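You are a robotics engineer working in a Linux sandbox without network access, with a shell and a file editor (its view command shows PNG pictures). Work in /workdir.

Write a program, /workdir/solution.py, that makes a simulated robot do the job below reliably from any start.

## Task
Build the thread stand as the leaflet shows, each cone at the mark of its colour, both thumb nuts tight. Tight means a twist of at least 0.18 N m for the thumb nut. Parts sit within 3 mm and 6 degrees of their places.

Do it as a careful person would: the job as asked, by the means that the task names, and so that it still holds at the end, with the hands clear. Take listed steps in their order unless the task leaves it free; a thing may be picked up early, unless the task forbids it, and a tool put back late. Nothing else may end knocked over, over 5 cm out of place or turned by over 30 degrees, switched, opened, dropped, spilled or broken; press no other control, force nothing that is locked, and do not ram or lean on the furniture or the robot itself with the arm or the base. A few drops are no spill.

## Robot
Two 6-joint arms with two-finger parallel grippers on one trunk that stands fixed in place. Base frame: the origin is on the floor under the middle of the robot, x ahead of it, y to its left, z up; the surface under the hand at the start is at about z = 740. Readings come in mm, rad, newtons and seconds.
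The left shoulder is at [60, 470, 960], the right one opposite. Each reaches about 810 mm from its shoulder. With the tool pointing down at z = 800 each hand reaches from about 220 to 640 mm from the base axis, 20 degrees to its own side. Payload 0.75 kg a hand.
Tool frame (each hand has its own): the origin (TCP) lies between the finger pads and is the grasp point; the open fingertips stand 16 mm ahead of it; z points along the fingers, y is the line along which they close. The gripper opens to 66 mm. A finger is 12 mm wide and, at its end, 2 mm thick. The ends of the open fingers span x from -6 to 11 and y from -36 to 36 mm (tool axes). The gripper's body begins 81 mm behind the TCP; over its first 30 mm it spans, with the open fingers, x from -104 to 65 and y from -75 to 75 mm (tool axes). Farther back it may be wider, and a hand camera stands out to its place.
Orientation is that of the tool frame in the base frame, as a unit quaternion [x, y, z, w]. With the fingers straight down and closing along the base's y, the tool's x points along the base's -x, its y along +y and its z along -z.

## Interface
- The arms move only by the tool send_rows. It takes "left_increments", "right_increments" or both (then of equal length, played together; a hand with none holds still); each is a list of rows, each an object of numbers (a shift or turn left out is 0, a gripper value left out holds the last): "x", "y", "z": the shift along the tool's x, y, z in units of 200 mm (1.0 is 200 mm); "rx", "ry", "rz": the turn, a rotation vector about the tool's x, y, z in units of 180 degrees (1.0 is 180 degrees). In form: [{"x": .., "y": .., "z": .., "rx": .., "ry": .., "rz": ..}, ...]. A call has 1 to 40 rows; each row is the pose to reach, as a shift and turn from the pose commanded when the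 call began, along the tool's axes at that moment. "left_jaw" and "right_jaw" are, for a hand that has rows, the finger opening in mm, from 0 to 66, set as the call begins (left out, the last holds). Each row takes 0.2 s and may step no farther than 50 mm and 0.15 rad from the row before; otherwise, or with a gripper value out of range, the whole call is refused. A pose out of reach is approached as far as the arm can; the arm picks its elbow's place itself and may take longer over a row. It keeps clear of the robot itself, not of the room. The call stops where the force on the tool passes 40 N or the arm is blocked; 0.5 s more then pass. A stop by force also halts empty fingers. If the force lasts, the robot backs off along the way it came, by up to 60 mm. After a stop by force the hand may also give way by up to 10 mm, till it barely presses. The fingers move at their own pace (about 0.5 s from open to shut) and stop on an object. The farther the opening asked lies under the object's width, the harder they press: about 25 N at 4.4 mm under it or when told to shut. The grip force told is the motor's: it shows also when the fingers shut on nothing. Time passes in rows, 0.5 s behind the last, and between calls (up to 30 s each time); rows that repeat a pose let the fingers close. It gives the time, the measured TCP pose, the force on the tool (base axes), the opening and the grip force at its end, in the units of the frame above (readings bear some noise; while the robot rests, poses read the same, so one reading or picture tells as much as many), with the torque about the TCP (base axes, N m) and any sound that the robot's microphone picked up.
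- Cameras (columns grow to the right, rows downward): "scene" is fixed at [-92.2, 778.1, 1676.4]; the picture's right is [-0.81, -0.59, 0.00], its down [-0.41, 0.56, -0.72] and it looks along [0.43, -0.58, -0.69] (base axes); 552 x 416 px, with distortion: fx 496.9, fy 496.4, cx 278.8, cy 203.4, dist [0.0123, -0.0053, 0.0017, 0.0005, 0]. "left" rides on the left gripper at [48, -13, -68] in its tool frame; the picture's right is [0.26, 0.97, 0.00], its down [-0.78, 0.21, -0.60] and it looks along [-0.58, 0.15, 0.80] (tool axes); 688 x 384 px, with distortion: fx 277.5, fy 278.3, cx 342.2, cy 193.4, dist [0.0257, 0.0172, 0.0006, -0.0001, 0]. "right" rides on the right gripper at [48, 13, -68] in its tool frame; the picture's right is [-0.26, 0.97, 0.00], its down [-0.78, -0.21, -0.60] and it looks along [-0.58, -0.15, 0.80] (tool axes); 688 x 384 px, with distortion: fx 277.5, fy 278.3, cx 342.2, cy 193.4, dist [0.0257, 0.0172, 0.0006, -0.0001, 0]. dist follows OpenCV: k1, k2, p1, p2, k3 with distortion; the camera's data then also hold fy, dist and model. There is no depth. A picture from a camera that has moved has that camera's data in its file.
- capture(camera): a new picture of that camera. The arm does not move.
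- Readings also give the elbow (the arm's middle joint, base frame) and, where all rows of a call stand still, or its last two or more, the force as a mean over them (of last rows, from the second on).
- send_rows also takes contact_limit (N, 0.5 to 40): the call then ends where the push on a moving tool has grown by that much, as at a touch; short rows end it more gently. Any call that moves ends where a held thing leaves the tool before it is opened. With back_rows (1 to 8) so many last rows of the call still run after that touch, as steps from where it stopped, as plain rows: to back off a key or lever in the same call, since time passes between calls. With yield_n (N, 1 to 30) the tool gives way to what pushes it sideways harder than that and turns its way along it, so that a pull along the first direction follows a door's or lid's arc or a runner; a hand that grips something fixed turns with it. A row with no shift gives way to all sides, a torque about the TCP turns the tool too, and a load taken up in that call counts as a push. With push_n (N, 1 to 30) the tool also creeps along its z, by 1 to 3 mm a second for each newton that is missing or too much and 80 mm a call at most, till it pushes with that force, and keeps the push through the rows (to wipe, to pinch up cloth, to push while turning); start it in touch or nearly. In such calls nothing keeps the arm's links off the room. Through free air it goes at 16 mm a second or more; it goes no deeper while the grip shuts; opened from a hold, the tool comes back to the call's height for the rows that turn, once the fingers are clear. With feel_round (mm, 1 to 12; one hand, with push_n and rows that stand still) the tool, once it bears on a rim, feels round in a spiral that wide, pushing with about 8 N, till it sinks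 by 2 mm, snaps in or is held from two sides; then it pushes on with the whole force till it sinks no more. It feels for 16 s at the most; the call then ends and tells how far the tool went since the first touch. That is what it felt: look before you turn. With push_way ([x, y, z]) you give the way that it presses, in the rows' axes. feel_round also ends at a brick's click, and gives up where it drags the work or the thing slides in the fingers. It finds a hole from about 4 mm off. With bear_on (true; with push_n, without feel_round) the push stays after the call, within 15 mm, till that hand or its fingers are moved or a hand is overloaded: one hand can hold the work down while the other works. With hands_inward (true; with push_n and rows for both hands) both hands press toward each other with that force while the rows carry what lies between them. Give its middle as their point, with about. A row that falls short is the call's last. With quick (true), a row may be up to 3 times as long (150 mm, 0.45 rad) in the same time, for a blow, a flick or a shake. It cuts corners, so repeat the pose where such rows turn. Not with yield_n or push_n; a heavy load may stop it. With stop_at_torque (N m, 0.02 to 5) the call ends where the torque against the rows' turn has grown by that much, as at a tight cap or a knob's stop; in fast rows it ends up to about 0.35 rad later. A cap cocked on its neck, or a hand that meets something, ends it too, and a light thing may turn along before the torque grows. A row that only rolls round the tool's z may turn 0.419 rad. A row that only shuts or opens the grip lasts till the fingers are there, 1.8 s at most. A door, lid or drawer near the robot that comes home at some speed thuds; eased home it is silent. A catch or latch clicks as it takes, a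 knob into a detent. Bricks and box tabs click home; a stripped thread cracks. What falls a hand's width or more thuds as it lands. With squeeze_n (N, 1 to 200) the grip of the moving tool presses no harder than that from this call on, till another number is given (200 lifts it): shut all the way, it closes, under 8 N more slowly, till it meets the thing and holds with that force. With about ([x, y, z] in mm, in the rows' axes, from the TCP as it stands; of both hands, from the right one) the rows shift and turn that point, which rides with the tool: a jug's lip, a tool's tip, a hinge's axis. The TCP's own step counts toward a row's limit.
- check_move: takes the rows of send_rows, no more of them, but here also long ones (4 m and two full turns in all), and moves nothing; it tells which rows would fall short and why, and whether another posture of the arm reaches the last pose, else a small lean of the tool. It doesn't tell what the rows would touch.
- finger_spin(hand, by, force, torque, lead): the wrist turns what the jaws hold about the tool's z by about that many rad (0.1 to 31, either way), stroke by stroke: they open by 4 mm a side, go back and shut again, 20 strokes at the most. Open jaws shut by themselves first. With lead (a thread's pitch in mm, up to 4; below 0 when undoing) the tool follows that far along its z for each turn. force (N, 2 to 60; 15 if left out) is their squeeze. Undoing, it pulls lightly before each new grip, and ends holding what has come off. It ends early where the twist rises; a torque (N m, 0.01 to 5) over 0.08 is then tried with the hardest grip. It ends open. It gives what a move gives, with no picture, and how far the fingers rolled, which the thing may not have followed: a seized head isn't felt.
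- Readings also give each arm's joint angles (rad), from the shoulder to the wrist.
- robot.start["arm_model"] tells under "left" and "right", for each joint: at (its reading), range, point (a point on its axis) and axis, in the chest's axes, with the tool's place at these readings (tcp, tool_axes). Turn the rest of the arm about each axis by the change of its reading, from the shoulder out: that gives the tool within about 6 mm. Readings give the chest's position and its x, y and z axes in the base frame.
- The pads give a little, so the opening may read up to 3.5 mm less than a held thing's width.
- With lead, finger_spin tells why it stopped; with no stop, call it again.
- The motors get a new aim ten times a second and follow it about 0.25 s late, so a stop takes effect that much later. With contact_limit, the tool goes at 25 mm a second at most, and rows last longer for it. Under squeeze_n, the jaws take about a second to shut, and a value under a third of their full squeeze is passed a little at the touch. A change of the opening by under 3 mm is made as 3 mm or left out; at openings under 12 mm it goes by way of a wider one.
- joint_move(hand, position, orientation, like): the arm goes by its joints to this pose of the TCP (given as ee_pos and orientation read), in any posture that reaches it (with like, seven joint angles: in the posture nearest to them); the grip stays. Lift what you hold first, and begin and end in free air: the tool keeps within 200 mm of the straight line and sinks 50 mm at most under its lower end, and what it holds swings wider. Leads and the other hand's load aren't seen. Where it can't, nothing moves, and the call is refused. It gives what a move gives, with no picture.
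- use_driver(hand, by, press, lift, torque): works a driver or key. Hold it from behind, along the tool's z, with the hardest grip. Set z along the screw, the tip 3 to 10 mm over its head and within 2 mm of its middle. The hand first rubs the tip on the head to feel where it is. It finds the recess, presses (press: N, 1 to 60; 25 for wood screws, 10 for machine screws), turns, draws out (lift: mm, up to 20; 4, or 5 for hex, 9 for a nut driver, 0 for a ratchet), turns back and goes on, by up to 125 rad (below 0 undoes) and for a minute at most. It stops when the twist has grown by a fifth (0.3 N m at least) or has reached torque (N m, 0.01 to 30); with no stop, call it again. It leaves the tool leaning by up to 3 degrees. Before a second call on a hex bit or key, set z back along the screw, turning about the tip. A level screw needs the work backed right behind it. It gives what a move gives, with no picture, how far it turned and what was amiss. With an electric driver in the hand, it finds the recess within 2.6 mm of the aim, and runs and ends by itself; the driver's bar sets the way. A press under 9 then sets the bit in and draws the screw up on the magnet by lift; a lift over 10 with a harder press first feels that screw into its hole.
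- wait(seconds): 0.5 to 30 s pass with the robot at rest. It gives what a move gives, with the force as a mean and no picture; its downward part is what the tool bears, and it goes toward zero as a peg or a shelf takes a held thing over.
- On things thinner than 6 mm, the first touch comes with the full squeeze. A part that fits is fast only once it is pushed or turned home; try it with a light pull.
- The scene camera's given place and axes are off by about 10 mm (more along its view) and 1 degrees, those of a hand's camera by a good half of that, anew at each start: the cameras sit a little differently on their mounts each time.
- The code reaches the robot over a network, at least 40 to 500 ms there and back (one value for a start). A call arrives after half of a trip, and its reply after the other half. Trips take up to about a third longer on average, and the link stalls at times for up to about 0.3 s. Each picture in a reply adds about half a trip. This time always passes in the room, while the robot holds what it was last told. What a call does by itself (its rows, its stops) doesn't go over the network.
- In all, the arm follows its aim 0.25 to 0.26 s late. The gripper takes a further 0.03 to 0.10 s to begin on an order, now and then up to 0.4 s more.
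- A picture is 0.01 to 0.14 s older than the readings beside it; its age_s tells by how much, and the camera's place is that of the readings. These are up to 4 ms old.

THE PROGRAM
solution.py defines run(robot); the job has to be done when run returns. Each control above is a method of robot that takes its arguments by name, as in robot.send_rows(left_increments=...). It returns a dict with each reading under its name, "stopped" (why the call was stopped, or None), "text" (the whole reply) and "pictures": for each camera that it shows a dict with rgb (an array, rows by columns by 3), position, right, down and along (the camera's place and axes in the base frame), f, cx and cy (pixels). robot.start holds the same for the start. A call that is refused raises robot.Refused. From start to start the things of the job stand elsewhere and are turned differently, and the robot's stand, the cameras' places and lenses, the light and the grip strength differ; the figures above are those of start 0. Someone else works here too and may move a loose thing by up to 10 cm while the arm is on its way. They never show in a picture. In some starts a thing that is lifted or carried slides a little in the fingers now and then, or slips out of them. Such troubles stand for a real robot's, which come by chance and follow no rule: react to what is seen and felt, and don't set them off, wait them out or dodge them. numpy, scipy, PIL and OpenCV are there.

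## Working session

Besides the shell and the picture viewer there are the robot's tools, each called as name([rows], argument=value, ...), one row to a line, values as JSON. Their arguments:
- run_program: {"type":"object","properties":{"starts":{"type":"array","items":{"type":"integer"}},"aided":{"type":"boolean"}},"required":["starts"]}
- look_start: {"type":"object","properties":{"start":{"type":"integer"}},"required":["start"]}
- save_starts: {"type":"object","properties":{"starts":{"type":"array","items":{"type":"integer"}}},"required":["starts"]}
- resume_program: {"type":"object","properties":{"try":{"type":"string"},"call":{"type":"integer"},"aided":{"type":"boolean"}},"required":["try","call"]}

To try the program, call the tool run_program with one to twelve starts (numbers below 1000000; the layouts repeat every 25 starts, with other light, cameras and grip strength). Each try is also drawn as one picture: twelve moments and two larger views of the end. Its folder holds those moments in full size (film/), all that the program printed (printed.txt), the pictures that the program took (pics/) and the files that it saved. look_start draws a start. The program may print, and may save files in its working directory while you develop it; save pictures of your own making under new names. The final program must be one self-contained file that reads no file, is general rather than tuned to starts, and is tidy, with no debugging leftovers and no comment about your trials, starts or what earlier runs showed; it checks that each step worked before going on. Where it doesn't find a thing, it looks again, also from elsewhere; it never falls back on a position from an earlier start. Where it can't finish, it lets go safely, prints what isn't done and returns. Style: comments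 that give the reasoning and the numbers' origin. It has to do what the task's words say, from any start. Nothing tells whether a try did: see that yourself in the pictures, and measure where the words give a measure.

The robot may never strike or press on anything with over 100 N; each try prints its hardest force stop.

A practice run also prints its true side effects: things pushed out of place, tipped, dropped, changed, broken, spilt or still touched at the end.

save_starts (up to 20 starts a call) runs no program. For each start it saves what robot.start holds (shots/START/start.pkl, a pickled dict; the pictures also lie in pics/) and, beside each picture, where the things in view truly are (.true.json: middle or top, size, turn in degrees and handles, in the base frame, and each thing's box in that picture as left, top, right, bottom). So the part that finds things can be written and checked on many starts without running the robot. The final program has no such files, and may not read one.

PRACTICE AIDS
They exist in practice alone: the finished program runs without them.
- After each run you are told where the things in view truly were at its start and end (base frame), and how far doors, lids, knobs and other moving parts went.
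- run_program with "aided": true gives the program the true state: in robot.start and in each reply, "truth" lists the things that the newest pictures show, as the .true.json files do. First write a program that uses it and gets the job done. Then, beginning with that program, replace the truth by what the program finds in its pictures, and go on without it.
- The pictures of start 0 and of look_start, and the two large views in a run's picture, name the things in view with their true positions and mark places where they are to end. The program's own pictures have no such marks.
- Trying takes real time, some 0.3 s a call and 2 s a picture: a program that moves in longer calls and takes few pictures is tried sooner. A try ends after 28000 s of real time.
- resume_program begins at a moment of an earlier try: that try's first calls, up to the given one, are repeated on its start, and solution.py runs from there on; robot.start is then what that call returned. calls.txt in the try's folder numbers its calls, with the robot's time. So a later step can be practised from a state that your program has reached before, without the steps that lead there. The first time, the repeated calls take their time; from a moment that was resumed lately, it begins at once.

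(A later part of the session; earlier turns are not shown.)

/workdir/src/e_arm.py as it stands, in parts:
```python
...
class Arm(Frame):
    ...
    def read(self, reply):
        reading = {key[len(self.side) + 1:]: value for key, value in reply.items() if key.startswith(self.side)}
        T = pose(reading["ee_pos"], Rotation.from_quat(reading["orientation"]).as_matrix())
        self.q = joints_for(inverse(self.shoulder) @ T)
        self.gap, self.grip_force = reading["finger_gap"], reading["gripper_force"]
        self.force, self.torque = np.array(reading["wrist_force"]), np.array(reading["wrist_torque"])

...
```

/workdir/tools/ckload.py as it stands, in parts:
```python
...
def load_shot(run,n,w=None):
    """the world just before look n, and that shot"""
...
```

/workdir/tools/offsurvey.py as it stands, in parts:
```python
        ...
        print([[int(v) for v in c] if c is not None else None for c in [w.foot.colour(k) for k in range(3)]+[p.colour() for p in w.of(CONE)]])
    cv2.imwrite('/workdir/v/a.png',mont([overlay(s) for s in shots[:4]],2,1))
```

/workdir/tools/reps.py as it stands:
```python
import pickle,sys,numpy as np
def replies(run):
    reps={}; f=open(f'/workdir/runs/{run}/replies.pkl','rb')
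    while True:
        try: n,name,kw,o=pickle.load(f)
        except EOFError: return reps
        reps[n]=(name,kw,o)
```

```bash
cd /workdir; cat src/i_job.py; cat tools/devrun.py; cat tools/ckload.py
```

```text
# ----------------------------------------------------------------------------
# The job: the leaflet's steps, and what to do when one of them fails.
# ----------------------------------------------------------------------------

SEAT = 16.3         # the height on the foot at which dishes and posts come to rest
STUD = POST_TOP - POST_SHOULDER
NUT_SHORT = 6.6     # a nut slides onto the stud's plain tip; this much is left to screw
MOST_SETBACKS, MOST_ACTIONS = 10, 160       # setbacks in a row; the job takes about 50 actions


class Span(Place):
    """The bar's place.  The posts have some play, so it is reckoned from where their tops are."""

    def __init__(self, foot, posts):
        super().__init__("the guide bar", BAR, foot, None, STUD)
        self.posts = posts

    def points(self, height):
        return np.array([apply((place.part or place).pose, height * UP) for place in self.posts])

    @staticmethod
    def level(left, right):
        return standing(*(left + right) / 2, np.arctan2(right[0] - left[0], left[1] - right[1]))

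    @property
    def pose(self):
        return self.level(*self.points(POST_SHOULDER))

    def gates(self, arm):
        """The studs need not be quite as far apart as the holes.  So the bar dips toward the arm, by
        nearly two taps' depth over its length: that end goes on first and can then draw its post along."""
        near = int(arm.side == "right")
        dip = turn(0, -0.95 * TAP / SOCKETS[near])

        def gate(end):
            hole = np.array([0, SOCKETS[end], 0])

            def entry(offset):
                tips = self.points(POST_TOP)
                tips[end, :2] += offset
                return pose(tips[end], self.level(*tips)[:3, :3] @ dip) @ pose(-hole)

            return hole, entry

        return [gate(near), gate(1 - near)]


class Job(Handler):
    def __init__(self, robot):
        super().__init__(robot)

        def on_foot(kind, sides, ys, seat, top, catch):
            return [Place(f"the {side} {kind.name}", kind, self.foot, pose((0, y, seat)), top - seat, catch)
                    for side, y in zip(sides, ys)]

        three, two = ("left", "middle", "right"), ("left", "right")
        dishes = on_foot(DISH, three, SPINDLES, SEAT, SPINDLE_TOP, 1.0)
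        holders = on_foot(HOLDER, three, SPINDLES, SEAT + HUB_TOP, SPINDLE_TOP, 1.0)
        posts = on_foot(POST, two, SOCKETS, SEAT, SOCKET_TOP, 1.8)
        self.cones = on_foot(CONE, three, SPINDLES, SEAT + 3, SPINDLE_TOP, 4.0)
        self.span = Span(self.foot, posts)
        self.nuts = [Place(f"the {side} {NUT.name}", NUT, self.bar, pose((0, y, BAR_TOP)), STUD - BAR_TOP, 1.0, NUT_SHORT)
                     for side, y in zip(two, SOCKETS)]
        # Within a step of the leaflet the tall parts go on from the right, away from the arm that brings them.
        self.steps = [dishes, holders, *([place] for place in posts[::-1] + self.cones[::-1]), [self.span], self.nuts]
        self.places = sum(self.steps, [])
        self.surveyed = self.nuts_out = False
        self.goals = []         # where the part in the hand is to go, once for each try

    def open_places(self):
        step = next((step for step in self.steps if not all(place.done for place in step)), [])
        return [place for place in step if not place.done]

    def loose(self, kind):
        return [part for part in self.known() if part.kind is kind and part.place not in self.places]

    def before(self, goal):
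        """Poses for the loose parts that will be on the stand by the time of this place."""
        earlier = [place for place in self.places[:self.places.index(goal)] if not place.part and place.kind is not goal.kind]
        return {part: place.pose for kind in HOLDS
                for part, place in zip(self.loose(kind), (place for place in earlier if place.kind is kind))}

    def cone_for(self, place):
        """Pairs the loose cones with the free marks so that the colours, as logarithms, differ least."""
        free, cones = [spot for spot in range(3) if not self.cones[spot].part], self.loose(CONE)
        for part, spot, points in ([(self.foot, spot, MARKS[spot] - (1, 0, 0)) for spot in free]
                                   + [(cone, 0, [(0, 0, 180), (40, 0, 60), (-40, 0, 60)]) for cone in cones]):
            if part.colour(spot) is None:
                self.inspect(apply(part.pose, points), self.random.uniform(180, 220), self.random.uniform(45, 60))
        colours = [self.foot.colour(spot) for spot in free] + [cone.colour() for cone in cones]
        if len(cones) < len(free) or any(colour is None for colour in colours):
            raise Trouble("the colours of cones and marks are not all seen")
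        unlike = cdist(*np.split(np.log(np.array(colours) + 15), 2), "sqeuclidean")
        order = min(itertools.permutations(range(len(free))), key=lambda order: np.trace(unlike[:, order]))
        return cones[order[free.index(self.cones.index(place))]]

    def direct(self, parts, places):
        """The best move of one of these parts to one of these places, with that place."""
        options = [(self.moves(part, place.pose[None], place.rise)[0], place) for part in parts for place in places]
        return max((option for option in options if option[0]), key=lambda option: option[0].score, default=None)

    def aside(self, move):
        return move and (move, Place("a free spot", move.part.kind, None, move.goal))

    def bring_out_nut(self):
        """The nuts lie behind the foot, where the finished stand will bar the way.  Gives a
        move to a spot from which a hand can take one to its stud later, if needed."""
        later, nuts = self.before(self.nuts[0]), self.loose(NUT)
        for place in self.nuts:
            with self.supposing(later):
                ready = self.direct(nuts, [place])
            if ready and ready[0].score > 9:
                nuts.remove(ready[0].part)
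                continue
            move = best_of(move for nut in nuts for move in self.relays(nut, place, later))
            if move and move.score > (ready[0].score + 3 if ready else 0):
                return self.aside(move)
            if ready:
                nuts.remove(ready[0].part)
        with self.supposing(later):     # what is left can change hands later, if some hand can get at it
            nuts = [nut for nut in nuts if not self.direct([nut], self.nuts)]
        return self.aside(best_of(move for nut in nuts for place in self.nuts for move in self.relays(nut, place, later)))

    def clear_way(self, parts, places):
        """A move that takes a cone, or a small part, out of the way of these parts."""
        for other in self.loose(CONE) + self.loose(NUT) + self.loose(HOLDER):
            with self.supposing({other: raised(other.pose, -500)}):
                if other in parts or not self.direct(parts, places):
                    continue
            goal = next(place for place in self.places if place.kind is other.kind and not place.part)
            for move in sorted(self.relays(other, goal, self.before(goal)), key=lambda move: -move.score):
                with self.supposing({other: move.goal}):
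                    if self.direct(parts, places):
                        return self.aside(move)
        return None

    def next_move(self, places):
        kind = places[0].kind
        parts = [self.cone_for(places[0])] if kind is CONE else self.loose(kind)
        if kind is POST and not self.nuts_out:
            found = self.bring_out_nut()
            if found:
                return found
            self.nuts_out = True
        relays = (move for part in parts for place in places for move in self.relays(part, place))
        return (self.direct(parts, places) or kind not in (POST, BAR) and self.aside(best_of(relays))
                or self.clear_way(parts, places))

    def refuge(self, arm):
        """Where to set down a load that cannot go on its place, so that it can be gripped anew."""
        part = arm.load
        if part.kind is BAR:
            return Place("its rests", BAR, None, raised(self.rests.pose, REST_TOP))
        if part.kind is POST:
            slots = [Place("the rack", POST, self.rack, pose((x, 0, RACK_FLOOR)), RACK_LIFT - 16, 1.8) for x in RACK_SLOTS]
            return max(slots, key=lambda slot: self.distance(apply(slot.pose, [100 * UP]), 30, [part])[0])
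        spots = self.spots(part, [[arm]], 200)
        scores = self.rate(arm, part.kind, spots, inverse(part.local)[None], LIFT)[0][:, 0]
        scores -= np.linalg.norm((spots - part.pose)[:, :3, 3], axis=1) / 60
        if scores.max(initial=-np.inf) == -np.inf:
            raise Trouble(f"there is no room for the {part.kind.name}")
        return Place("a free spot", part.kind, None, spots[scores.argmax()])

    def seated(self, place):
        """Whether pictures show the part on its place, well within the 3 mm and 6 degrees allowed."""
        part, middle = place.part, place.kind.high[2] / 2 * UP
        for slant in (60, 45, 70):
            shot = self.inspect(apply(part.pose, part.kind.outline[::5] * (1.3, 1, 1) + 3 * UP),
                                150 + 1.2 * part.kind.high.max(), slant)
            if shot and part in shot.fits:
                off = inverse(place.pose) @ part.pose
                return np.linalg.norm(apply(off, middle) - middle) < 2.4 and tilt_of(off) < 4.5 * DEG
        self.lose(part)
        raise Trouble(f"{place.name} is not seen on its place")

    def finish(self, place):
        """Checks a part that has been put on.  One that sits badly is taken up and put on again,
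        twice at most: if it then still looks the same, the fault is likelier in the measuring."""
        if place.kind is NUT:
            self.tighten(place.part)
        if self.seated(place) or place.faults == 2:
            place.done, self.setbacks = True, 0
            return
        place.faults += 1
        again = place.kind is not NUT and self.direct([place.part], [place])
        if again:
            self.fetch(*again)

    def fetch(self, move, place):
        if place is self.span:      # the hand will not see both studs while it holds the bar
            for tip in place.points(POST_TOP):
                self.inspect([tip + 3 * UP], 190, 50, [move.arm])
        self.goals = [place, place]
        self.pick(move)

    def advance(self):
        """Takes the next action, going by the state of things alone."""
        loaded, places = [arm for arm in self.arms if arm.load], self.open_places()
        if not self.surveyed:
            self.survey()
            self.surveyed = True
        if not loaded or self.foot.lost:
            self.seek()
        if loaded:
            self.put(loaded[0], self.goals.pop() if self.goals and not self.foot.lost else self.refuge(loaded[0]))
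        elif self.foot.lost:
            raise Trouble("the foot is not found")
        elif any(place.part for place in places):
            self.finish(next(place for place in places if place.part))
        else:
            found = self.next_move(places)
            if not found:
                raise Trouble(f"no way is found to bring {places[0].name}")
            self.fetch(*found)

    def withdraw(self, arm):
        """After a setback: takes stock of the fingers, and leaves the way the hand came in."""
        if arm.dropped():
            part, arm.load = arm.load, None
            under = [place for place in self.open_places() if place.kind is part.kind and not place.part
                     and np.linalg.norm((part.pose - place.pose)[:2, 3]) < 4]
            if under:
                self.seat(part, under[0])
            else:
                self.lose(part)
        if not arm.load and arm.gap < arm.opening - 3:
            arm.set_jaw(arm.opening)
        if arm.way_out is not None:
            goal, arm.way_out = pose(arm.way_out, arm.pose[:3, :3]), None
            arm.glide(goal, 5, free=False)
            self.look(arm)

    def attempt(self, action, *arguments):
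        """Runs an action, and gets the hands clear if it fails."""
        try:
            action(*arguments)
        except (Trouble, self.left.robot.Refused) as trouble:
            print(f"Setback: {trouble}")
            self.setbacks += 1
            for arm in self.arms:
                with contextlib.suppress(Trouble, arm.robot.Refused):
                    self.withdraw(arm)

    def build(self):
        for _ in range(MOST_ACTIONS):
            if self.open_places() and self.setbacks < MOST_SETBACKS:
                self.attempt(self.advance)
        for arm in self.arms * 3:
            if arm.load:
                self.attempt(lambda: self.put(arm, self.refuge(arm)))
            self.attempt(self.park, arm)
        left = [place.name for place in self.places if not place.done]
        print("Not done: " + ", ".join(left) if left else "The thread stand is built and both thumb nuts are tight.")
        for place in self.places:
            if place.done and place.faults == 2:
                print(f"It is not certain that {place.name} sits right.")


def run(robot):
    Job(robot).build()


# ============================ development wrapper ============================
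exec(open('/workdir/tools/devlib.py').read())
import os, traceback
_LOG=open('log.txt','w',buffering=1)
def say(*a): print(*a,file=_LOG)
class _Rec:
    def __init__(s,r,n=0): s._r=r; s.start=r.start; s.Refused=r.Refused; s.n=n; s.last=r.start; s.t=0; s.f=open('replies.pkl','wb'); s.truth={}; s._save('start',{},r.start)
    def _save(s,name,kw,o):
        pickle.dump((s.n,name,kw,{k:({c:{a:b for a,b in p.items() if a!='rgb'} for c,p in v.items()} if k=='pictures' else v) for k,v in o.items()}),s.f); s.f.flush()
    def __getattr__(s,name):
        if name.startswith('_'): raise AttributeError(name)
        f=getattr(s._r,name)
        def g(**kw):
            o=f(**kw); s.n+=1; s.t=o.get('time_s',s.t); s._save(name,kw,o)
            if name=='capture': s.truth=o.get('truth')
            else: s.last=o
            extra=[l for l in o['text'].split('\n') if not l.startswith(('time_s','left_','right_','chest','left joints','right joints','taken'))]
            if extra or o['stopped']: say(f'   #{s.n} {name}:',o['stopped'],extra)
            return o
        return g
    def __getstate__(s): return {}
def _wrap(cls,name,before=None,after=None):
    f=getattr(cls,name)
    def g(self,*a,**k):
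        c=before(self,*a,**k) if before else None
        r=f(self,*a,**k)
        if after: after(self,r,c,*a,**k)
        return r
    setattr(cls,name,g)
def _tag(): return f'#{_R.n} t{_R.t:.0f}'
def _glide(arm,r,c,goal,step=8,**k):
    pt=arm.load.local[:3,3] if arm.load else np.zeros(3); m=arm.miss(goal,pt); z=apply(goal,pt)[2]
    say(f'   {_tag()} {arm.side[0]} glide z{z-740:.1f} miss {m} rot {untwist(inverse(goal)@arm.pose)[3:]/DEG} F {arm.force} g{arm.gap} lag {((arm.q-arm.aim)*1000).round().astype(int)}',r or '')
_wrap(Arm,'glide',after=_glide)
def _follow_b(arm,path,free=True,hold=0):
    if len(path)==1 and hold: return arm.q.copy(),path[0]-arm.q
def _follow(arm,r,c,path,free=True,hold=0):
    if c and _INTAP: say(f'      trim asked {(c[1]*1000).round(1)} got {((arm.q-c[0])*1000).round(1)}')
    if _INTIGHT and not free: say(f'      turn n{len(path)} T {arm.torque[2]:.2f} F {arm.force} g{arm.gap}')
_INTAP=[]; _INTIGHT=[]
_wrap(Arm,'follow',before=_follow_b,after=_follow)
def _tap(arm,r,c,goal,point,within): _INTAP.clear(); say(f'   {_tag()} TAP beside {r} ended {arm.miss(goal,point)} F {arm.force}')
_wrap(Arm,'tap',before=lambda *a:_INTAP.append(1),after=_tap)
_wrap(Hunt,'failed',before=lambda s,o: say('   FAILED',np.array(o).ravel()))
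_wrap(Handler,'tighten',before=lambda s,n:(_INTIGHT.append(1),say(f'{_tag()} TIGHTEN')),after=lambda *a:_INTIGHT.clear())
_wrap(Handler,'stroke',after=lambda s,r,c,*a: say('   stroke',len(r),'lean',180-tilt_of(r[0])/DEG))
def _seated(s,r,c,place):
    off=inverse(place.pose)@place.part.pose; m=place.kind.high[2]/2*UP; say(f'{_tag()} SEATED {place.name} {r} off {apply(off,m)-m} tilt {tilt_of(off)/DEG:.1f}')
_wrap(Job,'seated',after=_seated)
_wrap(Job,'cone_for',after=lambda s,r,c,place: say('   COLOURS marks',[s.foot.colour(k) for k in range(3)],'cones',[c.colour() for c in s.of(CONE)],'chosen',r.colour()))
_wrap(World,'lose',before=lambda s,p: say('   LOSE',p.kind.name))
_wrap(Job,'withdraw',before=lambda s,arm: arm is s.left and (_INTAP.clear(),_INTIGHT.clear(),say(f'{_tag()} SETBACK',sys.exc_info()[1])))
_wrap(Arm,'set_jaw',after=lambda arm,r,c,*a,**k: say(f'   {_tag()} {arm.side[0]} jaw {a} -> {arm.gap} f{arm.grip_force} F {arm.force}'))
_wrap(Handler,'travel',before=lambda s,*a,**k:(time.process_time(),_R.t),after=lambda s,r,c,arm,T,*a,**k: say(f'  {_tag()} {arm.side[0]} travel {T[:3,3].round()} miss {arm.miss(T,np.zeros(3))} cpu {time.process_time()-c[0]:.1f} dur {_R.t-c[1]:.1f}'))
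_wrap(Handler,'pick',before=lambda s,m,*a,**k: say(f'{_tag()} PICK {m.part.kind.name} at {m.part.pose[:3,3].round()} by {m.arm.side} lean {180-tilt_of(m.grip)/DEG:.0f} score {m.score:.1f}'))
_wrap(Handler,'put',before=lambda s,arm,place,*a,**k: say(f'{_tag()} PUT {place.name} at {place.pose[:3,3].round()}'))
def _shoot(s,shot,c,*a,**k): shot.n=_R.n; shot.rejected={}; _SHOTS.append(shot)
_SHOTS=[]
_wrap(World,'shoot',after=_shoot)
def _measure(shot,fit,c,kind,*a):
    shot.lastfit=fit
_wrap(Shot,'measure',after=_measure)
def _match(s,r,c,shot,part):
    if not r and getattr(shot,'lastfit',None): shot.rejected[part]=shot.lastfit
_wrap(World,'match',after=_match)
def _flush():
    os.makedirs('ov',exist_ok=True)
    for sh in _SHOTS: cv2.imwrite(f'ov/{sh.n:04d}.jpg',overlay(sh),[cv2.IMWRITE_JPEG_QUALITY,92])
    _SHOTS.clear()
def _look_b(s,arm,*a,**k): return {p:(p.local.copy(),p.pose) for p in s.parts},time.process_time()
def _look(s,shot,c,arm,*a,**k):
    t=''
    for p in s.parts:
        d=untwist(inverse(c[0][p][0])@p.local); f=shot.fits.get(p)
        if p is arm.load or p is s.foot and f or np.abs(d[:3]).max()>.7 or p in shot.missed:
            g=f or shot.rejected.get(p)
            t+=f' {p.kind.name[:5]}'+('*' if p is arm.load else '')+(f'[{100*g.support:.0f}/{g.amount:.0f}]' if g else '')+('MISS' if p in shot.missed else '')+('LOST' if p.lost else '')+(f'{d[:3].round(1)}{(d[3:]/DEG).round(1)}' if np.abs(d[:3]).max()>.15 else '')
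    say(f'  {_tag()} {arm.side[0]} look cpu {time.process_time()-c[1]:.1f}:{t}'); _flush()
_wrap(World,'look',before=_look_b,after=_look)
def _survey(s,*a,**k):
    _flush(); say('leaflet',s.leaflet.pose[:3,3],'zeros',[(a.zeros*1000).round() for a in s.arms])
    st=int(os.getcwd().split('start')[-1])%25
    if st<20: report(s,truth_of(st),say)
_wrap(Handler,'survey',after=_survey)
def _dump(s,path):
    os.makedirs(os.path.dirname(path),exist_ok=True)
    class P(pickle.Pickler):
        def persistent_id(_,o): return ('kind',o.name) if isinstance(o,Kind) else ('robot',) if isinstance(o,_Rec) else ('class',o.__name__) if isinstance(o,type) and globals().get(o.__name__) is o else None
    keep=s.open_view
    if path[0]=='l': s.open_view={}
    P(open(path,'wb')).dump(s); s.open_view=keep
def _checkpoint(s,*a,**k): _dump(s,f'ck/{_R.n:04d}.pkl'); say(f'== checkpoint {_R.n}')
_wrap(World,'look',before=lambda s,arm,*a,**k:_dump(s,f'lk/{_R.n+1:04d}.pkl'))
_wrap(Job,'advance',before=_checkpoint)
def _restore(path,robot):
    kinds={k.name:k for k in globals().values() if isinstance(k,Kind)}
    class U(pickle.Unpickler):
        def persistent_load(_,i): return kinds[i[1]] if i[0]=='kind' else robot if i[0]=='robot' else globals()[i[1]]
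    return U(open(path,'rb')).load()
_plain_run=run
def run(robot):
    global _R
    st=os.getcwd().split('start')[-1]; cfg=json.load(open('/workdir/resume.json')).get(st) if os.path.exists('/workdir/resume.json') and 'arm_model' not in robot.start or robot.start.get('time_s',1)>0 else None
    _R=_Rec(robot,cfg[1] if cfg else 0); t0=time.time()
    try:
        if cfg:
            job=_restore(f'/workdir/runs/{cfg[0]}/ck/{cfg[1]:04d}.pkl',_R)
            if os.path.exists('/workdir/tools/hook.py'): exec(open('/workdir/tools/hook.py').read(),globals()); hook(job)
            else: job.build()
        else: _plain_run(_R)
    except BaseException:
        say(traceback.format_exc()); print(traceback.format_exc()[-300:])
    _flush(); print(f'calls {_R.n} sim {_R.t:.0f} real {time.time()-t0:.0f} cpu {time.process_time():.0f}')
import glob,pickle,sys,time,json,os
for f in sorted(glob.glob('/workdir/src/[a-z]_*.py')): exec(open(f).read())
exec(open('/workdir/tools/devlib.py').read())
def restore(path,robot=None):
    kinds={k.name:k for k in globals().values() if isinstance(k,Kind)}
    class U(pickle.Unpickler):
        def persistent_load(_,i): return kinds[i[1]] if i[0]=='kind' else robot if i[0]=='robot' else globals()[i[1]]
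    return U(open(path,'rb')).load()
exec(open('/workdir/tools/reps.py').read())
_RC={}
def load_shot(run,n,w=None):
    """the world just before look n, and that shot"""
    if run not in _RC:
        reps=replies(run); pics=[p for p in sorted(glob.glob(f'/workdir/runs/{run}/pics/*.png'),key=lambda p:int(os.path.basename(p).split('_')[0])) if not os.path.basename(p).startswith('000')]
        _RC[run]=reps,dict(zip([k for k in sorted(reps) if reps[k][0]=='capture'],pics))
    reps,pics=_RC[run]; w0=restore(f'/workdir/runs/{run}/lk/{n:04d}.pkl'); side=reps[n][1]['camera']; arm=getattr(w0,side)
    pic=dict(reps[n][2]['pictures'][side]); pic['rgb']=cv2.imread(pics[n])[:,:,::-1]
    sh=Shot(arm,arm.q,w0.other(arm),View(pic)); sh.mask_fingers(); sh.n=n; sh.truth=reps[n][2].get('truth')
    if w: sh.arm=getattr(w,side)
    return w or w0,sh
```

```bash
cd /workdir; cat tools/devlib.py; cat tools/reps.py; cat tools/mk.sh; cat tools/offplan.py; ls tools runs; for s in 9 5 7; do echo == $s; cat runs/017_start$s/printed.txt | tail -15; done
```

```text
import sys,json,pickle,time
sys.path.insert(0,'/workdir/tools')
from mont import mont
np.set_printoptions(precision=2, suppress=True, linewidth=170)
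NAMES={'thread stand foot':FOOT,'square post':POST,'cone dish':DISH,'cone holder':HOLDER,'thumb nut':NUT,'binding thread cone':CONE,'thread guide bar':BAR}
def truth_of(st):
    tr={}
    for c in ['scene','left','right']:
        for x in json.load(open(f'/workdir/shots/{st}/pics/000_{c}.true.json'))['things']: tr[tuple(x['centre'])]=x
    return list(tr.values())
def true_pose(t): return standing(*t['centre'][:2],t['foot_top_z'][0],0. if NAMES[t['name']].round else (t['yaw']+90)*DEG)
def report(w,truth,out=print):
    s=''
    for p in w.parts:
        c=[true_pose(t) for t in truth if NAMES.get(t['name']) is p.kind]
        if p.lost: s+=f' {p.kind.name}:LOST'
        elif c:
            d=min((p.pose[:3,3]-T[:3,3] for T in c),key=np.linalg.norm); s+=f' {p.kind.name[:4]}:{d[0]:.1f},{d[1]:.1f}'
    out(s)
def overlay(shot):
    im=np.clip(shot.view.rgb,0,255).astype(np.uint8)[:,:,::-1].copy()
    for part,f in list(shot.fits.items())+list(getattr(shot,'rejected',{}).items()):
        ok=shot.fits.get(part) is f
        for p,w in zip(f.samples.uv,f.found): cv2.circle(im,tuple((p*16).astype(int)),11,((255,0,0) if ok else (0,160,0)) if w>.4 else (0,0,255),-1,cv2.LINE_AA,4)
        c=np.clip(np.median(f.samples.uv,0),(0,10),(640,380)).astype(int)
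        for col,th in(((0,0,0),3),((0,255,255) if ok else (80,80,255),1)): cv2.putText(im,'%d/%d'%(100*f.support,f.amount),tuple(c+8),0,0.38,col,th,cv2.LINE_AA)
    return im
def zoom(shot,part,size=440,fit=None,plain=False):
    f=fit or shot.fits[part]; uv=f.samples.uv; c=(uv.min(0)+uv.max(0))/2; h=max(np.ptp(uv,axis=0).max()/2+12,20); k=size/2/h
    M=np.array([[k,0,size/2-k*c[0]],[0,k,size/2-k*c[1]]]); im=cv2.warpAffine(np.clip(shot.view.rgb*shot.view.gain,0,255).astype(np.uint8)[:,:,::-1],M,(size,size),flags=cv2.INTER_CUBIC)
    if not plain:
        for p,w in zip(uv@M[:,:2].T+M[:,2],f.found): cv2.circle(im,tuple((p*16).astype(int)),20,(255,0,0) if w>.4 else (255,0,255),-1,cv2.LINE_AA,4)
    return im
import pickle,sys,numpy as np
def replies(run):
    reps={}; f=open(f'/workdir/runs/{run}/replies.pkl','rb')
    while True:
        try: n,name,kw,o=pickle.load(f)
        except EOFError: return reps
        reps[n]=(name,kw,o)
#!/bin/bash
# mk.sh [final]: builds solution.py from src/
cd /workdir
python - "$1" <<'P'
import glob,sys
s='\n\n\n'.join(open(f).read().strip('\n') for f in sorted(glob.glob('src/*.py')))+'\n'
if sys.argv[1]!='final': s+=open('tools/devrun.py').read()
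open('solution.py','w').write(s); compile(s,'solution.py','exec'); print(len(s.split('\n')),'lines')
P
import glob,pickle,sys,time,json
for f in sorted(glob.glob('/workdir/src/[a-i]_*.py')): exec(open(f).read())
exec(open('/workdir/tools/devlib.py').read())
class Fake:
    def __init__(s,start): s.start=start
def setup(st):
    w=Job(Fake(pickle.load(open(f'/workdir/shots/{st}/start.pkl','rb')))); tr=truth_of(st)
    for t in tr:
        if t['name'] in NAMES: next(p for p in w.of(NAMES[t['name']]) if p.lost).stand(true_pose(t),spread())
    a,b=(p.pose[:3,3] for p in w.of(POST)); w.rack.stand(standing(*(a+b)[:2]/2,740,np.arctan2(*(b-a)[1::-1])),spread())
    w.rests.stand(raised(w.bar.pose,-14),spread()); w.leaflet.stand(standing(650,55+50*round((w.foot.pose[1,3]-55)/50-.01),740),spread())
    for k,c in enumerate(np.random.default_rng(st).permutation(w.of(CONE))): c.colours=[(0,2,np.eye(3)[k]*100+20)]; w.foot.colours.append((k,2,np.eye(3)[k]*100+20))
    for p in w.of(POST): p.lift=RACK_LIFT
    for a in w.arms: a.q=a.joints(tool_at(*PARKED[a.side]))
    return w
def lean_of(T): return round(180-tilt_of(T)/DEG)
ST=[]
def go(w,arm,T):
    t=time.time()
    try: n=len(w.route(arm,arm.joints(T))); r=''; ST.append((time.time()-t,n))
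    except Trouble: r='!ROUTE'
    arm.q=arm.joints(T); return r
if __name__=='__main__':
  for st in map(int,sys.argv[1:]):
    w=setup(st); s=f'{st}:'; t=time.time()
    for _ in range(30):
        places=w.open_places()
        if not places: break
        f=w.next_move(places)
        if not f:
            s+=' FAIL'+places[0].kind.name; p=w.loose(places[0].kind)[0]; p.stand(places[0].pose,spread()); places[0].part=p; p.place=places[0]; p.place.done=True; continue
        m,pl=f; arm=m.arm; part=m.part; o=w.other(arm); o.q=o.joints(tool_at(*PARKED[o.side])); arm.gap=HOLDS[part.kind].opening
        tag=f'{part.kind.name.split()[-1][0]}{arm.side[0].upper()}{lean_of(m.grip)}:{m.score:.0f}'
        tag+=go(w,arm,backed(part.pose@m.grip,APPROACH)); arm.q=arm.joints(raised(part.pose@m.grip,part.lift))
        part.put(arm,inverse(m.grip),spread()); arm.load=part; arm.gap=HOLDS[part.kind].width
        w.face(arm,pl); T=pl.pose; G=T@inverse(part.local); tag+=go(w,arm,raised(G,pl.rise+22)); arm.load=None; part.stand(T,spread()); arm.q=arm.joints(backed(G,APPROACH))
        if pl.parent: pl.part=part; part.place=pl; pl.done=True; s+=' '+tag
        else: s+=f' ({tag}@{T[0,3]:.0f},{T[1,3]:.0f})'
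    print(s,'%.0fs'%(time.time()-t),np.mean(ST,0).round(1),np.max(ST,0).round(1),flush=True)
runs:
002_start1
003_start1
004_start0
005_start0
005_start2
005_start5
005_start8
006_start0
006_start3
006_start8
007_start0
007_start8
008_start1
008_start3
008_start5
009_start1
010_start1
010_start5
011_start3
011_start9
012_start0
012_start3
012_start9
013_start9
014_start9
015_start9
016_start3
016_start9
017_start1
017_start2
017_start5
017_start6
017_start7
017_start9

tools:
__pycache__
base.py
batch.py
boxes.py
cal.py
ckload.py
dev.py
devlib.py
devrun.py
dims.py
e1.py
e2.py
e3.py
e4.py
exp1.py
exp2.py
fakesim.py
fit_fingers.py
fit_fingers2.py
fit_fingers3.py
fric.py
ident.py
ident2.py
layouts.py
mk.sh
mont.py
off.py
offplan.py
offsurvey.py
reps.py
sfm.py
snaps.py
sub.py
== 9
Setback: the left arm was stopped: stopped in row 6 (left hand): the held thing left the tool; the commanded pose is now the measured one
Setback: the cone does not go down
Setback: the cone does not go down
Setback: the cone does not go down
Setback: the cone does not go down
Setback: the cone does not go down
Setback: the cone does not go down
Setback: the cone does not go down
Setback: the cone does not go down
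Setback: the cone does not go down
Setback: the cone does not go down
Setback: the cone does not go down
Setback: the cone does not go down
Not done: the middle cone, the left cone, the guide bar, the left thumb nut, the right thumb nut
calls 663 sim 1010 real 1651 cpu 79
== 5
Setback: the dish has been moved
Setback: the left arm was stopped: stopped in row 5 (left hand): the held thing left the tool; the commanded pose is now the measured one
Setback: no way is found to bring the left holder
Setback: no way is found to bring the left holder
Setback: no way is found to bring the left holder
Setback: no way is found to bring the left holder
Setback: no way is found to bring the left holder
Setback: no way is found to bring the left holder
Setback: no way is found to bring the left holder
Setback: no way is found to bring the left holder
Setback: no way is found to bring the left holder
Setback: no way is found to bring the left holder
Not done: the left holder, the right post, the left post, the right cone, the middle cone, the left cone, the guide bar, the left thumb nut, the right thumb nut
calls 290 sim 631 real 880 cpu 57
== 7
Setback: the dish has been moved
Setback: the left arm was stopped: stopped in row 8 (left hand): the held thing left the tool; the commanded pose is now the measured one
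Setback: the colours of cones and marks are not all seen
Setback: the foot is not found
Setback: the colours of cones and marks are not all seen
Setback: the colours of cones and marks are not all seen
Setback: the colours of cones and marks are not all seen
Setback: the colours of cones and marks are not all seen
Setback: the colours of cones and marks are not all seen
Setback: the colours of cones and marks are not all seen
Setback: the colours of cones and marks are not all seen
Not done: the middle cone, the left cone, the guide bar, the left thumb nut, the right thumb nut
calls 453 sim 804 real 1185 cpu 66
```

```bash
cd /workdir; for s in 9 5 7; do echo == $s; grep -n -B8 -A25 "left the tool" runs/017_start$s/log.txt | cut -c1-220 | head -60; done; df -h /workdir | tail -1
```

```text
== 9
571-   #490 t766 l glide z134.6 miss [-0.53 -0.18 -0.85] rot [-0.07  0.27 -0.15] F [-0.5  0.   2. ] g65.8 lag [  4   2 -10  -1  10   2] 
572-   #491 t767 l glide z129.9 miss [-0.52  0.57 -1.62] rot [-0.08  0.14  0.05] F [-0.2  0.   2. ] g65.8 lag [ 2  4 -7  0  5  2] 
573-   #492 t768 l glide z129.9 miss [1.23 1.08 0.23] rot [ 0.15 -0.21  0.13] F [ 0.4  0.3 -2.1] g65.8 lag [ 16  25  13 -12  -6  25] 
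574-   #493 t770 l jaw (0,) -> 46.9 f32.4 F [ 0.5 -0.2  0.7]
575-   #494 t772 l glide z25.0 miss [ 0.87 -2.04 -1.02] rot [ 0.28 -0.12  0.3 ] F [ 0.8 -0.1 -4.1] g46.9 lag [ 11  27  16 -12 -10  19] 
576-  #495 t772 l look cpu 0.1: foot[92/10] cone*[54/20][1.  0.1 0.3][ 0.  -0.5 -0. ]
577-== checkpoint 495
578-#495 t772 PUT the middle cone at [424.  71. 759.]
579:   #496 send_rows: stopped in row 6 (left hand): the held thing left the tool; the commanded pose is now the measured one ['stopped in row 6 (left hand): the held thing left the tool; the commanded pose is now the me
580:#496 t774 SETBACK the left arm was stopped: stopped in row 6 (left hand): the held thing left the tool; the commanded pose is now the measured one
581-   LOSE cone
582-   #498 t776 l jaw (66.0,) -> 66.0 f0.1 F [ 0.8 -0.5 -1.1]
583-== checkpoint 498
584-  #499 t780 l travel [318. 370. 953.] miss [ 0.95 -0.3   1.31] cpu 0.1 dur 4.1
585-  #500 t780 l look cpu 0.1: foot[89/6] cone[75/25][-21.9  14.7 -95.9][  0.2   0.7 -46.1]
586-  #501 t785 l travel [308. 315. 903.] miss [ 1.21 -2.11  2.23] cpu 0.1 dur 4.3
587-  #502 t785 l look cpu 0.0:
588-   COLOURS marks [array([83.63, 20.47, 13.6 ], dtype=float32), array([155.41, 110.97,  17.1 ], dtype=float32), array([25.04, 20.67, 15.72], dtype=float32)] cones [array([108.2 ,  30.05,  26.23], dtype=float32), array
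589-#502 t785 PICK cone at [310. 427. 740.] by left lean 20 score 9.4
590-  #503 t791 l travel [ 264.  440. 1006.] miss [ 0.15 -0.16 -0.82] cpu 0.1 dur 6.6
591-  #504 t791 l look cpu 0.2: foot[74/31]
592-  #505 t794 l travel [294. 432. 922.] miss [-0.92 -2.41 -0.6 ] cpu 0.0 dur 2.6
593-  #506 t794 l look cpu 0.2: foot[85/17]
594-   #507 t796 l glide z147.1 miss [-1.12  0.86  1.25] rot [-0.11  0.09 -0.14] F [0.1 0.6 1.9] g66.0 lag [-6 -8 -5  7 15 -9] 
595-  #508 t796 l look cpu 0.1: foot[78/14]
596-   #509 t798 l glide z134.6 miss [0.02 0.49 0.39] rot [ 0.15 -0.18  0.2 ] F [0.2 0.4 1.8] g66.0 lag [ 2 -5 -5 -6  8 11] 
597-   #510 t799 l glide z129.9 miss [-2.08  1.4  -0.16] rot [-0.23  0.21 -0.33] F [0.6 0.8 1.8] g66.0 lag [  3 -10  -1   5  13  -5] 
598-   #511 t800 l glide z129.9 miss [-2.06 -0.19 -2.27] rot [-0.03  0.43  0.08] F [-2.   1.5 -0.6] g66.0 lag [ -1  -5  13  10  11 -11] 
599-   #512 t801 l glide z129.9 miss [ 0.72 -0.66  2.  ] rot [-0.11 -0.37  0.12] F [ 0.1  0.4 -3.1] g66.0 lag [ -5  18  12  14   4 -16] 
600-   #513 t802 l glide z129.9 miss [ 0.84 -0.78  0.51] rot [-0.03 -0.5   0.1 ] F [0.  0.  1.7] g66.0 lag [ -7  -7   2  11   1 -13] 
601-   #514 t804 l jaw (0,) -> 43.6 f33.2 F [-0.7  0.3  9.5]
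602-   #515 t806 l glide z25.0 miss [-2.02 -0.39 -1.8 ] rot [ 0.21 -0.04 -0.27] F [ 0.1 -1.3 -3.8] g43.6 lag [-2 22 19 -7 -5  6] 
603-  #516 t806 l look cpu 0.2: foot[82/15] cone*[67/12][-0.8 -0.   0.4][-0.2  0.   0. ]
604-== checkpoint 516
605-#516 t806 PUT the middle cone at [424.  71. 759.]
== 5
185-  #164 t320 l look cpu 0.1:
186-   #165 t322 l glide z24.9 miss [-0.71  0.15 -0.59] rot [-0.07  0.14 -0.07] F [-2.7  2.   1.7] g45.5 lag [-3  7 12  4  8 -9] 
187-   #166 t323 l glide z20.4 miss [ 0.96 -0.59  0.43] rot [ 0.06 -0.21  0.39] F [-1.7  1.9  1.3] g45.5 lag [-2  8  9  2  6  0] 
188-   #167 t325 l jaw (0,) -> 27.9 f31.9 F [-2.5  2.2  0.1]
189-   #168 t326 l glide z25.0 miss [-1.01  1.1  -1.68] rot [-0.12  0.28  0.15] F [ 1.  -0.8 -2.2] g27.9 lag [-1 52  6  6  0 -5] 
190-  #169 t326 l look cpu 0.1: holde*[85/26][ 0.1 -0.1  0.3][ 0.  -0.3 -0. ]
191-== checkpoint 169
192-#169 t326 PUT the right holder at [451.   2. 777.]
193:   #170 send_rows: stopped in row 5 (left hand): the held thing left the tool; the commanded pose is now the measured one ['stopped in row 5 (left hand): the held thing left the tool; the commanded pose is now the me
194:#170 t329 SETBACK the left arm was stopped: stopped in row 5 (left hand): the held thing left the tool; the commanded pose is now the measured one
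195-   LOSE holder
196-   #172 t331 l jaw (46,) -> 45.8 f0.1 F [-0.4  0.6 -0.3]
197-== checkpoint 172
198-  #173 t338 l travel [ 250.  560. 1060.] miss [-0.41  1.05  0.84] cpu 0.2 dur 6.5
199-  #174 t341 r travel [ 261. -212.  929.] miss [-2.62 -1.87 -4.08] cpu 0.1 dur 3.5
200-   #175 t342 r jaw (66.0,) -> 66.0 f0.2 F [-0.8 -0.4  1. ]
201-  #176 t342 r look cpu 0.4: foot[74/62] post [75/10][ 1.4  0.  -0. ][0.  0.  0.3]
202-  #177 t346 r travel [ 250. -400. 1040.] miss [ 1.74 -0.34  1.14] cpu 0.1 dur 3.9
203-  #178 t352 l travel [487. 212. 920.] miss [-0.8  -0.34 -0.96] cpu 0.1 dur 5.7
204-   #179 t353 l jaw (66.0,) -> 65.8 f0.0 F [-1.7  0.7  0.5]
205-  #180 t353 l look cpu 0.4: foot[83/18] leafl[99/7][-2.9 -1.9  0. ][-0.  -0.  -0.3]
206-  #181 t357 l travel [477. 147. 938.] miss [ 0.05  0.23 -0.12] cpu 0.1 dur 3.5
207-  #182 t357 l look cpu 0.3: foot[88/29]
208-  #183 t364 l travel [ 250.  560. 1060.] miss [-0.24  0.26 -0.4 ] cpu 0.2 dur 6.7
209-  #184 t368 r travel [369. -54. 944.] miss [2.27 0.71 0.49] cpu 0.1 dur 4.8
210-  #185 t368 r look cpu 0.4: foot[75/66] post [76/11][ 0.8  0.  -0. ][0.  0.  0.1] leafl[95/7][0.  1.6 0. ][-0.  -0.   0.3]
211-#185 t368 PICK holder at [609. 131. 740.] by left lean 25 score 12.9
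212-  #186 t374 r travel [ 250. -400. 1040.] miss [ 0.45 -0.32  0.36] cpu 0.1 dur 5.7
213-   #187 t375 l jaw (46,) -> 45.8 f0.0 F [ 1.2  1.1 -0.1]
214-  #188 t382 l travel [555. 162. 892.] miss [-0.12 -0.08 -0.53] cpu 0.2 dur 6.3
215-  #189 t382 l look cpu 0.3:
216-  #190 t385 l travel [588. 143. 810.] miss [ 0.21  0.43 -0.32] cpu 0.1 dur 3.1
217-  #191 t385 l look cpu 0.2:
218-   #192 t387 l glide z37.0 miss [-0.66  1.31 -0.21] rot [-0.24 -0.1  -0.02] F [-3.4  2.3  1.4] g45.8 lag [-3  3 26  9 -8 -9] 
219-  #193 t387 l look cpu 0.2:
== 7
454-  #383 t609 l look cpu 0.1: foot[82/14]
455-   #384 t610 l glide z134.6 miss [-0.78  0.44 -0.6 ] rot [-0.32 -0.06 -0.47] F [-0.5  1.1  2.2] g65.5 lag [-13  -5   1  26   3 -36] 
456-   #385 t612 l glide z129.9 miss [-0.43  0.31 -0.77] rot [ 0.21  0.05 -0.32] F [-2.7 -0.6  0.4] g65.5 lag [ -7  -3  12   7   2 -11] 
457-   #386 t613 l jaw (0,) -> 43.7 f33.1 F [-1.3 -0.8  0.4]
458-   #387 t615 l glide z25.0 miss [-2.72  0.6  -0.94] rot [ 0.08  0.36 -0.05] F [ 0.3 -1.  -4.4] g43.7 lag [ 0 25 14 -1  3  0] 
459-  #388 t615 l look cpu 0.1: foot[82/15] cone*[60/20][0.9 0.7 0.2][ 0.3 -0.4 -0.1]
460-== checkpoint 388
461-#388 t615 PUT the middle cone at [445. 171. 759.]
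462:   #389 send_rows: stopped in row 8 (left hand): the held thing left the tool; the commanded pose is now the measured one ['stopped in row 8 (left hand): the held thing left the tool; the commanded pose is now the me
463:#389 t618 SETBACK the left arm was stopped: stopped in row 8 (left hand): the held thing left the tool; the commanded pose is now the measured one
464-   LOSE cone
465-   #391 t620 l jaw (66.0,) -> 66.0 f0.0 F [ 0.5  0.2 -0.9]
466-== checkpoint 391
467-  #392 t625 l travel [544. 370. 952.] miss [-1.03  1.74  0.15] cpu 0.1 dur 5.2
468-  #393 t625 l look cpu 0.1: leafl[64/6][-2. -0.  0.][-0.  -0.   0.1]
469-  #394 t630 l travel [ 250.  560. 1060.] miss [0.37 0.83 0.85] cpu 0.1 dur 4.9
470-  #395 t634 r travel [ 460. -235.  953.] miss [-0.57  1.46 -0.78] cpu 0.1 dur 4.3
471-  #396 t634 r look cpu 0.3: foot[92/25] cone[55/15][   3.5   48.6 -128.9][ 0.3  0.  -5.3]
472-  #397 t639 r travel [ 250. -400. 1040.] miss [ 0.48  0.14 -0.77] cpu 0.1 dur 4.4
473-  #398 t642 l travel [321. 508. 924.] miss [-0.84 -0.98  0.51] cpu 0.1 dur 3.6
474-   LOSE cone
475-  #399 t642 l look cpu 0.4: foot[80/31] cone[16/31]MISSLOST post [92/5][-6.3  0.7 -0. ][-0.  -0.  -0.4] holde[17/26]MISS leafl[96/6][ 0.1 -1.   0. ][-0. -0. -0.]
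476-#399 t642 SETBACK the colours of cones and marks are not all seen
477-== checkpoint 399
478-  #400 t647 l travel [ 250.  560. 1060.] miss [-0.52  0.48  0.77] cpu 0.1 dur 4.4
479-  #401 t651 r travel [ 364. -127.  954.] miss [-2.37 -0.83 -1.91] cpu 0.1 dur 4.2
480-  #402 t651 r look cpu 0.2: foot[83/12] leafl[92/7][0.1 3.6 0. ][-0. -0. -0.]
481-  #403 t656 r travel [ 250. -400. 1040.] miss [ 0.75 -0.64 -0.08] cpu 0.1 dur 4.5
482-  #404 t660 l travel [323. 372. 952.] miss [-0.96 -0.02 -0.94] cpu 0.1 dur 4.1
483-  #405 t660 l look cpu 0.3: foot[69/50] post [83/9][-0.3 -0.8 -0. ][ 0. -0.  0.]
484-  #406 t666 l travel [600. 337. 954.] miss [-1.53 -1.67  0.14] cpu 0.2 dur 6.4
485-  #407 t666 l look cpu 0.3: foot[85/31]
486-  #408 t673 l travel [254. 473. 956.] miss [-0.77 -1.    0.17] cpu 0.3 dur 6.6
487-   LOSE foot
488-  #409 t673 l look cpu 1.1: foot[7/10]MISSLOST cone[52/13][  8.  -34.6  -0. ][ 0. -0.  0.]
/dev/vda        252G  5.2G   76G   7% /
```

```bash
cd /workdir; ls runs/017_start5 runs/017_start9; ls runs/017_start5/film; tail -5 runs/017_start5/calls.txt; cat tools/fakesim.py | head -40; cat tools/sub.py
```

```text
runs/017_start5:
calls.txt
ck
film
film.png
lk
log.txt
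ov
pics
printed.txt
replies.pkl
solution.py

runs/017_start9:
calls.txt
ck
film
film.png
lk
log.txt
ov
pics
printed.txt
replies.pkl
solution.py
00_0s.png
01_24s.png
02_56s.png
03_80s.png
04_108s.png
05_143s.png
06_206s.png
07_256s.png
08_318s.png
09_402s.png
10_534s.png
11_631s.png
286 602.6 s capture
287 608.9 s send_rows
288 615.5 s send_rows
289 615.8 s capture
290 630.9 s send_rows
# kinematic stand-in for the robot: checks that the program's calls are well formed
import sys,os,pickle
os.makedirs('/tmp/fake_start0',exist_ok=True); os.chdir('/tmp/fake_start0')
exec(open('/workdir/solution.py').read())
class Sim:
    class Refused(Exception): pass
    def __init__(s,st):
        s.start=pickle.load(open(f'/workdir/shots/{st}/start.pkl','rb')); s.o=dict(s.start); s.cmd={a:pose(s.o[a+'_ee_pos'],Rotation.from_quat(s.o[a+'_orientation']).as_matrix()) for a in('left','right')}; s.width=0
    def out(s):
        for a,T in s.cmd.items(): s.o[a+'_ee_pos']=T[:3,3].tolist(); s.o[a+'_orientation']=Rotation.from_matrix(T[:3,:3]).as_quat().tolist()
        s.o['text']=''; return dict(s.o,text='taken')
    def joint_move(s,hand,position,orientation): s.cmd[hand]=pose(position,Rotation.from_quat(orientation).as_matrix()); return s.out()
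    def send_rows(s,**k):
        for a in s.cmd:
            T0=s.cmd[a]
            for r in k.get(a+'_increments',[]):
                T=T0@twist(np.array([r.get(c,0) for c in('x','y','z','rx','ry','rz')])*np.repeat([200,np.pi],3)); d=untwist(inverse(s.cmd[a])@T)
                assert np.linalg.norm(d[:3])<50 and np.linalg.norm(d[3:])<.15,d
                s.cmd[a]=T; s.o['time_s']+=.2
            if a+'_jaw' in k: s.o[a+'_finger_gap']=max(k[a+'_jaw'],s.width)
        s.o['time_s']+=.5; return s.out()
    def capture(s,camera): return dict(text='taken',stopped=None,pictures=s.start['pictures'])
if __name__=='__main__':
    st=int(sys.argv[1]); sim=Sim(st); tr=truth_of(st)
    def find(w,shots):
        if not w.rack.lost: return
        for t in tr:
            if t['name'] in NAMES: next(p for p in w.of(NAMES[t['name']]) if p.lost).stand(true_pose(t),spread())
        a,b=(p.pose[:3,3] for p in w.of(POST)); w.rack.stand(standing(*(a+b)[:2]/2,740,np.arctan2(*(b-a)[1::-1])),spread())
        for p in w.of(POST): p.put(w.rack,inverse(w.rack.pose)@p.pose,spread())
        w.rests.stand(raised(w.bar.pose,-14),spread()); w.leaflet.stand(standing(650,55+50*round((w.foot.pose[1,3]-55)/50-.01),740),spread())
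        for i,c in enumerate(w.of(CONE)): c.colours=[(0,2,np.eye(3)[i]*100+20)]; w.foot.colours.append((i,2,np.eye(3)[i]*100+20))
    World.find=find; World.anchor=lambda *a:True; World.refilter=lambda *a:None
    def match(w,shot,part): shot.fits[part]=None; return True
    World.match=match; _flush=lambda:_SHOTS.clear(); View.fit=lambda *a:None
    _wrap(Handler,'pick',before=lambda s,m:setattr(sim,'width',HOLDS[m.part.kind].width))
    run(sim)
def sub(path,*pairs):
    path='/workdir/'+path; s=open(path).read()
    for a,b in pairs:
        if isinstance(a,tuple):
            assert s.count(a[0])==1,(path,a[0],s.count(a[0])); i=s.index(a[0]); j=s.index(a[1],i) if a[1] else len(s); s=s[:i]+b+s[j:]
        else:
            assert s.count(a)==1,(path,a,s.count(a)); s=s.replace(a,b)
    open(path,'w').write(s)
```

```bash
cd /workdir; cat > /tmp/t1.py <<'E'
exec(open('/workdir/tools/ckload.py').read())
r=replies('017_start5')
for n in (176,180,182,185):
    for t in r[n][2]['truth']:
        if 'holder' in t['name']: print(n,{k:v for k,v in t.items() if k not in('box',)})
r=replies('017_start7')
for n in (399,):
    for t in r[n][2]['truth']:
        if 'binding' in t['name']: print(n,{k:v for k,v in t.items() if k not in('box',)})
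ims=[]
for run,n in (('017_start9',495),('017_start9',516),('017_start9',508),('017_start7',388)):
    w,sh=load_shot(run,n); ims.append(np.clip(sh.view.rgb*sh.view.gain,0,255).astype(np.uint8)[:,:,::-1])
cv2.imwrite('/workdir/v/a.png',np.vstack([np.hstack(ims[:2]),np.hstack(ims[2:])]))
E
python /tmp/t1.py
```

```text
176 {'name': 'cone holder', 'centre': [574.0, 250.0, 757.0], 'size': [30.0, 30.0, 34.0], 'yaw': -87.0, 'tilt': 0, 'foot_top_z': [740.0, 774.0]}
176 {'name': 'cone holder', 'centre': [514.0, 223.0, 753.0], 'size': [30.0, 30.0, 34.0], 'yaw': -29.0, 'tilt': 98, 'foot_top_z': [735.0, 772.0]}
176 {'name': 'cone holder', 'centre': [607.0, 134.0, 757.0], 'size': [30.0, 30.0, 34.0], 'yaw': -69.0, 'tilt': 0, 'foot_top_z': [740.0, 774.0]}
180 {'name': 'cone holder', 'centre': [574.0, 250.0, 757.0], 'size': [30.0, 30.0, 34.0], 'yaw': -87.0, 'tilt': 0, 'foot_top_z': [740.0, 774.0]}
180 {'name': 'cone holder', 'centre': [514.0, 223.0, 753.0], 'size': [30.0, 30.0, 34.0], 'yaw': -29.0, 'tilt': 98, 'foot_top_z': [735.0, 772.0]}
180 {'name': 'cone holder', 'centre': [607.0, 134.0, 757.0], 'size': [30.0, 30.0, 34.0], 'yaw': -69.0, 'tilt': 0, 'foot_top_z': [740.0, 774.0]}
180 {'name': 'post holder', 'centre': [580.0, 303.0, 756.0], 'size': [100.0, 44.0, 32.0], 'yaw': 0.0, 'tilt': 0, 'foot_top_z': [740.0, 772.0]}
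182 {'name': 'cone holder', 'centre': [574.0, 250.0, 757.0], 'size': [30.0, 30.0, 34.0], 'yaw': -87.0, 'tilt': 0, 'foot_top_z': [740.0, 774.0]}
182 {'name': 'cone holder', 'centre': [514.0, 223.0, 753.0], 'size': [30.0, 30.0, 34.0], 'yaw': -29.0, 'tilt': 98, 'foot_top_z': [735.0, 772.0]}
182 {'name': 'cone holder', 'centre': [607.0, 134.0, 757.0], 'size': [30.0, 30.0, 34.0], 'yaw': -69.0, 'tilt': 0, 'foot_top_z': [740.0, 774.0]}
185 {'name': 'cone holder', 'centre': [574.0, 250.0, 757.0], 'size': [30.0, 30.0, 34.0], 'yaw': -87.0, 'tilt': 0, 'foot_top_z': [740.0, 774.0]}
185 {'name': 'cone holder', 'centre': [514.0, 223.0, 753.0], 'size': [30.0, 30.0, 34.0], 'yaw': -29.0, 'tilt': 98, 'foot_top_z': [735.0, 772.0]}
185 {'name': 'cone holder', 'centre': [607.0, 134.0, 757.0], 'size': [30.0, 30.0, 34.0], 'yaw': -69.0, 'tilt': 0, 'foot_top_z': [740.0, 774.0]}
399 {'name': 'binding thread cone', 'centre': [592.0, 457.0, 824.0], 'size': [94.0, 94.0, 168.0], 'yaw': -107.0, 'tilt': 0, 'foot_top_z': [740.0, 908.0]}
399 {'name': 'binding thread cone', 'centre': [336.0, 391.0, 833.0], 'size': [94.0, 94.0, 168.0], 'yaw': 62.0, 'tilt': 16, 'foot_top_z': [735.0, 930.0]}
399 {'name': 'binding thread cone', 'centre': [451.0, 57.0, 843.0], 'size': [94.0, 94.0, 168.0], 'yaw': -38.0, 'tilt': 0, 'foot_top_z': [759.0, 927.0]}
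```

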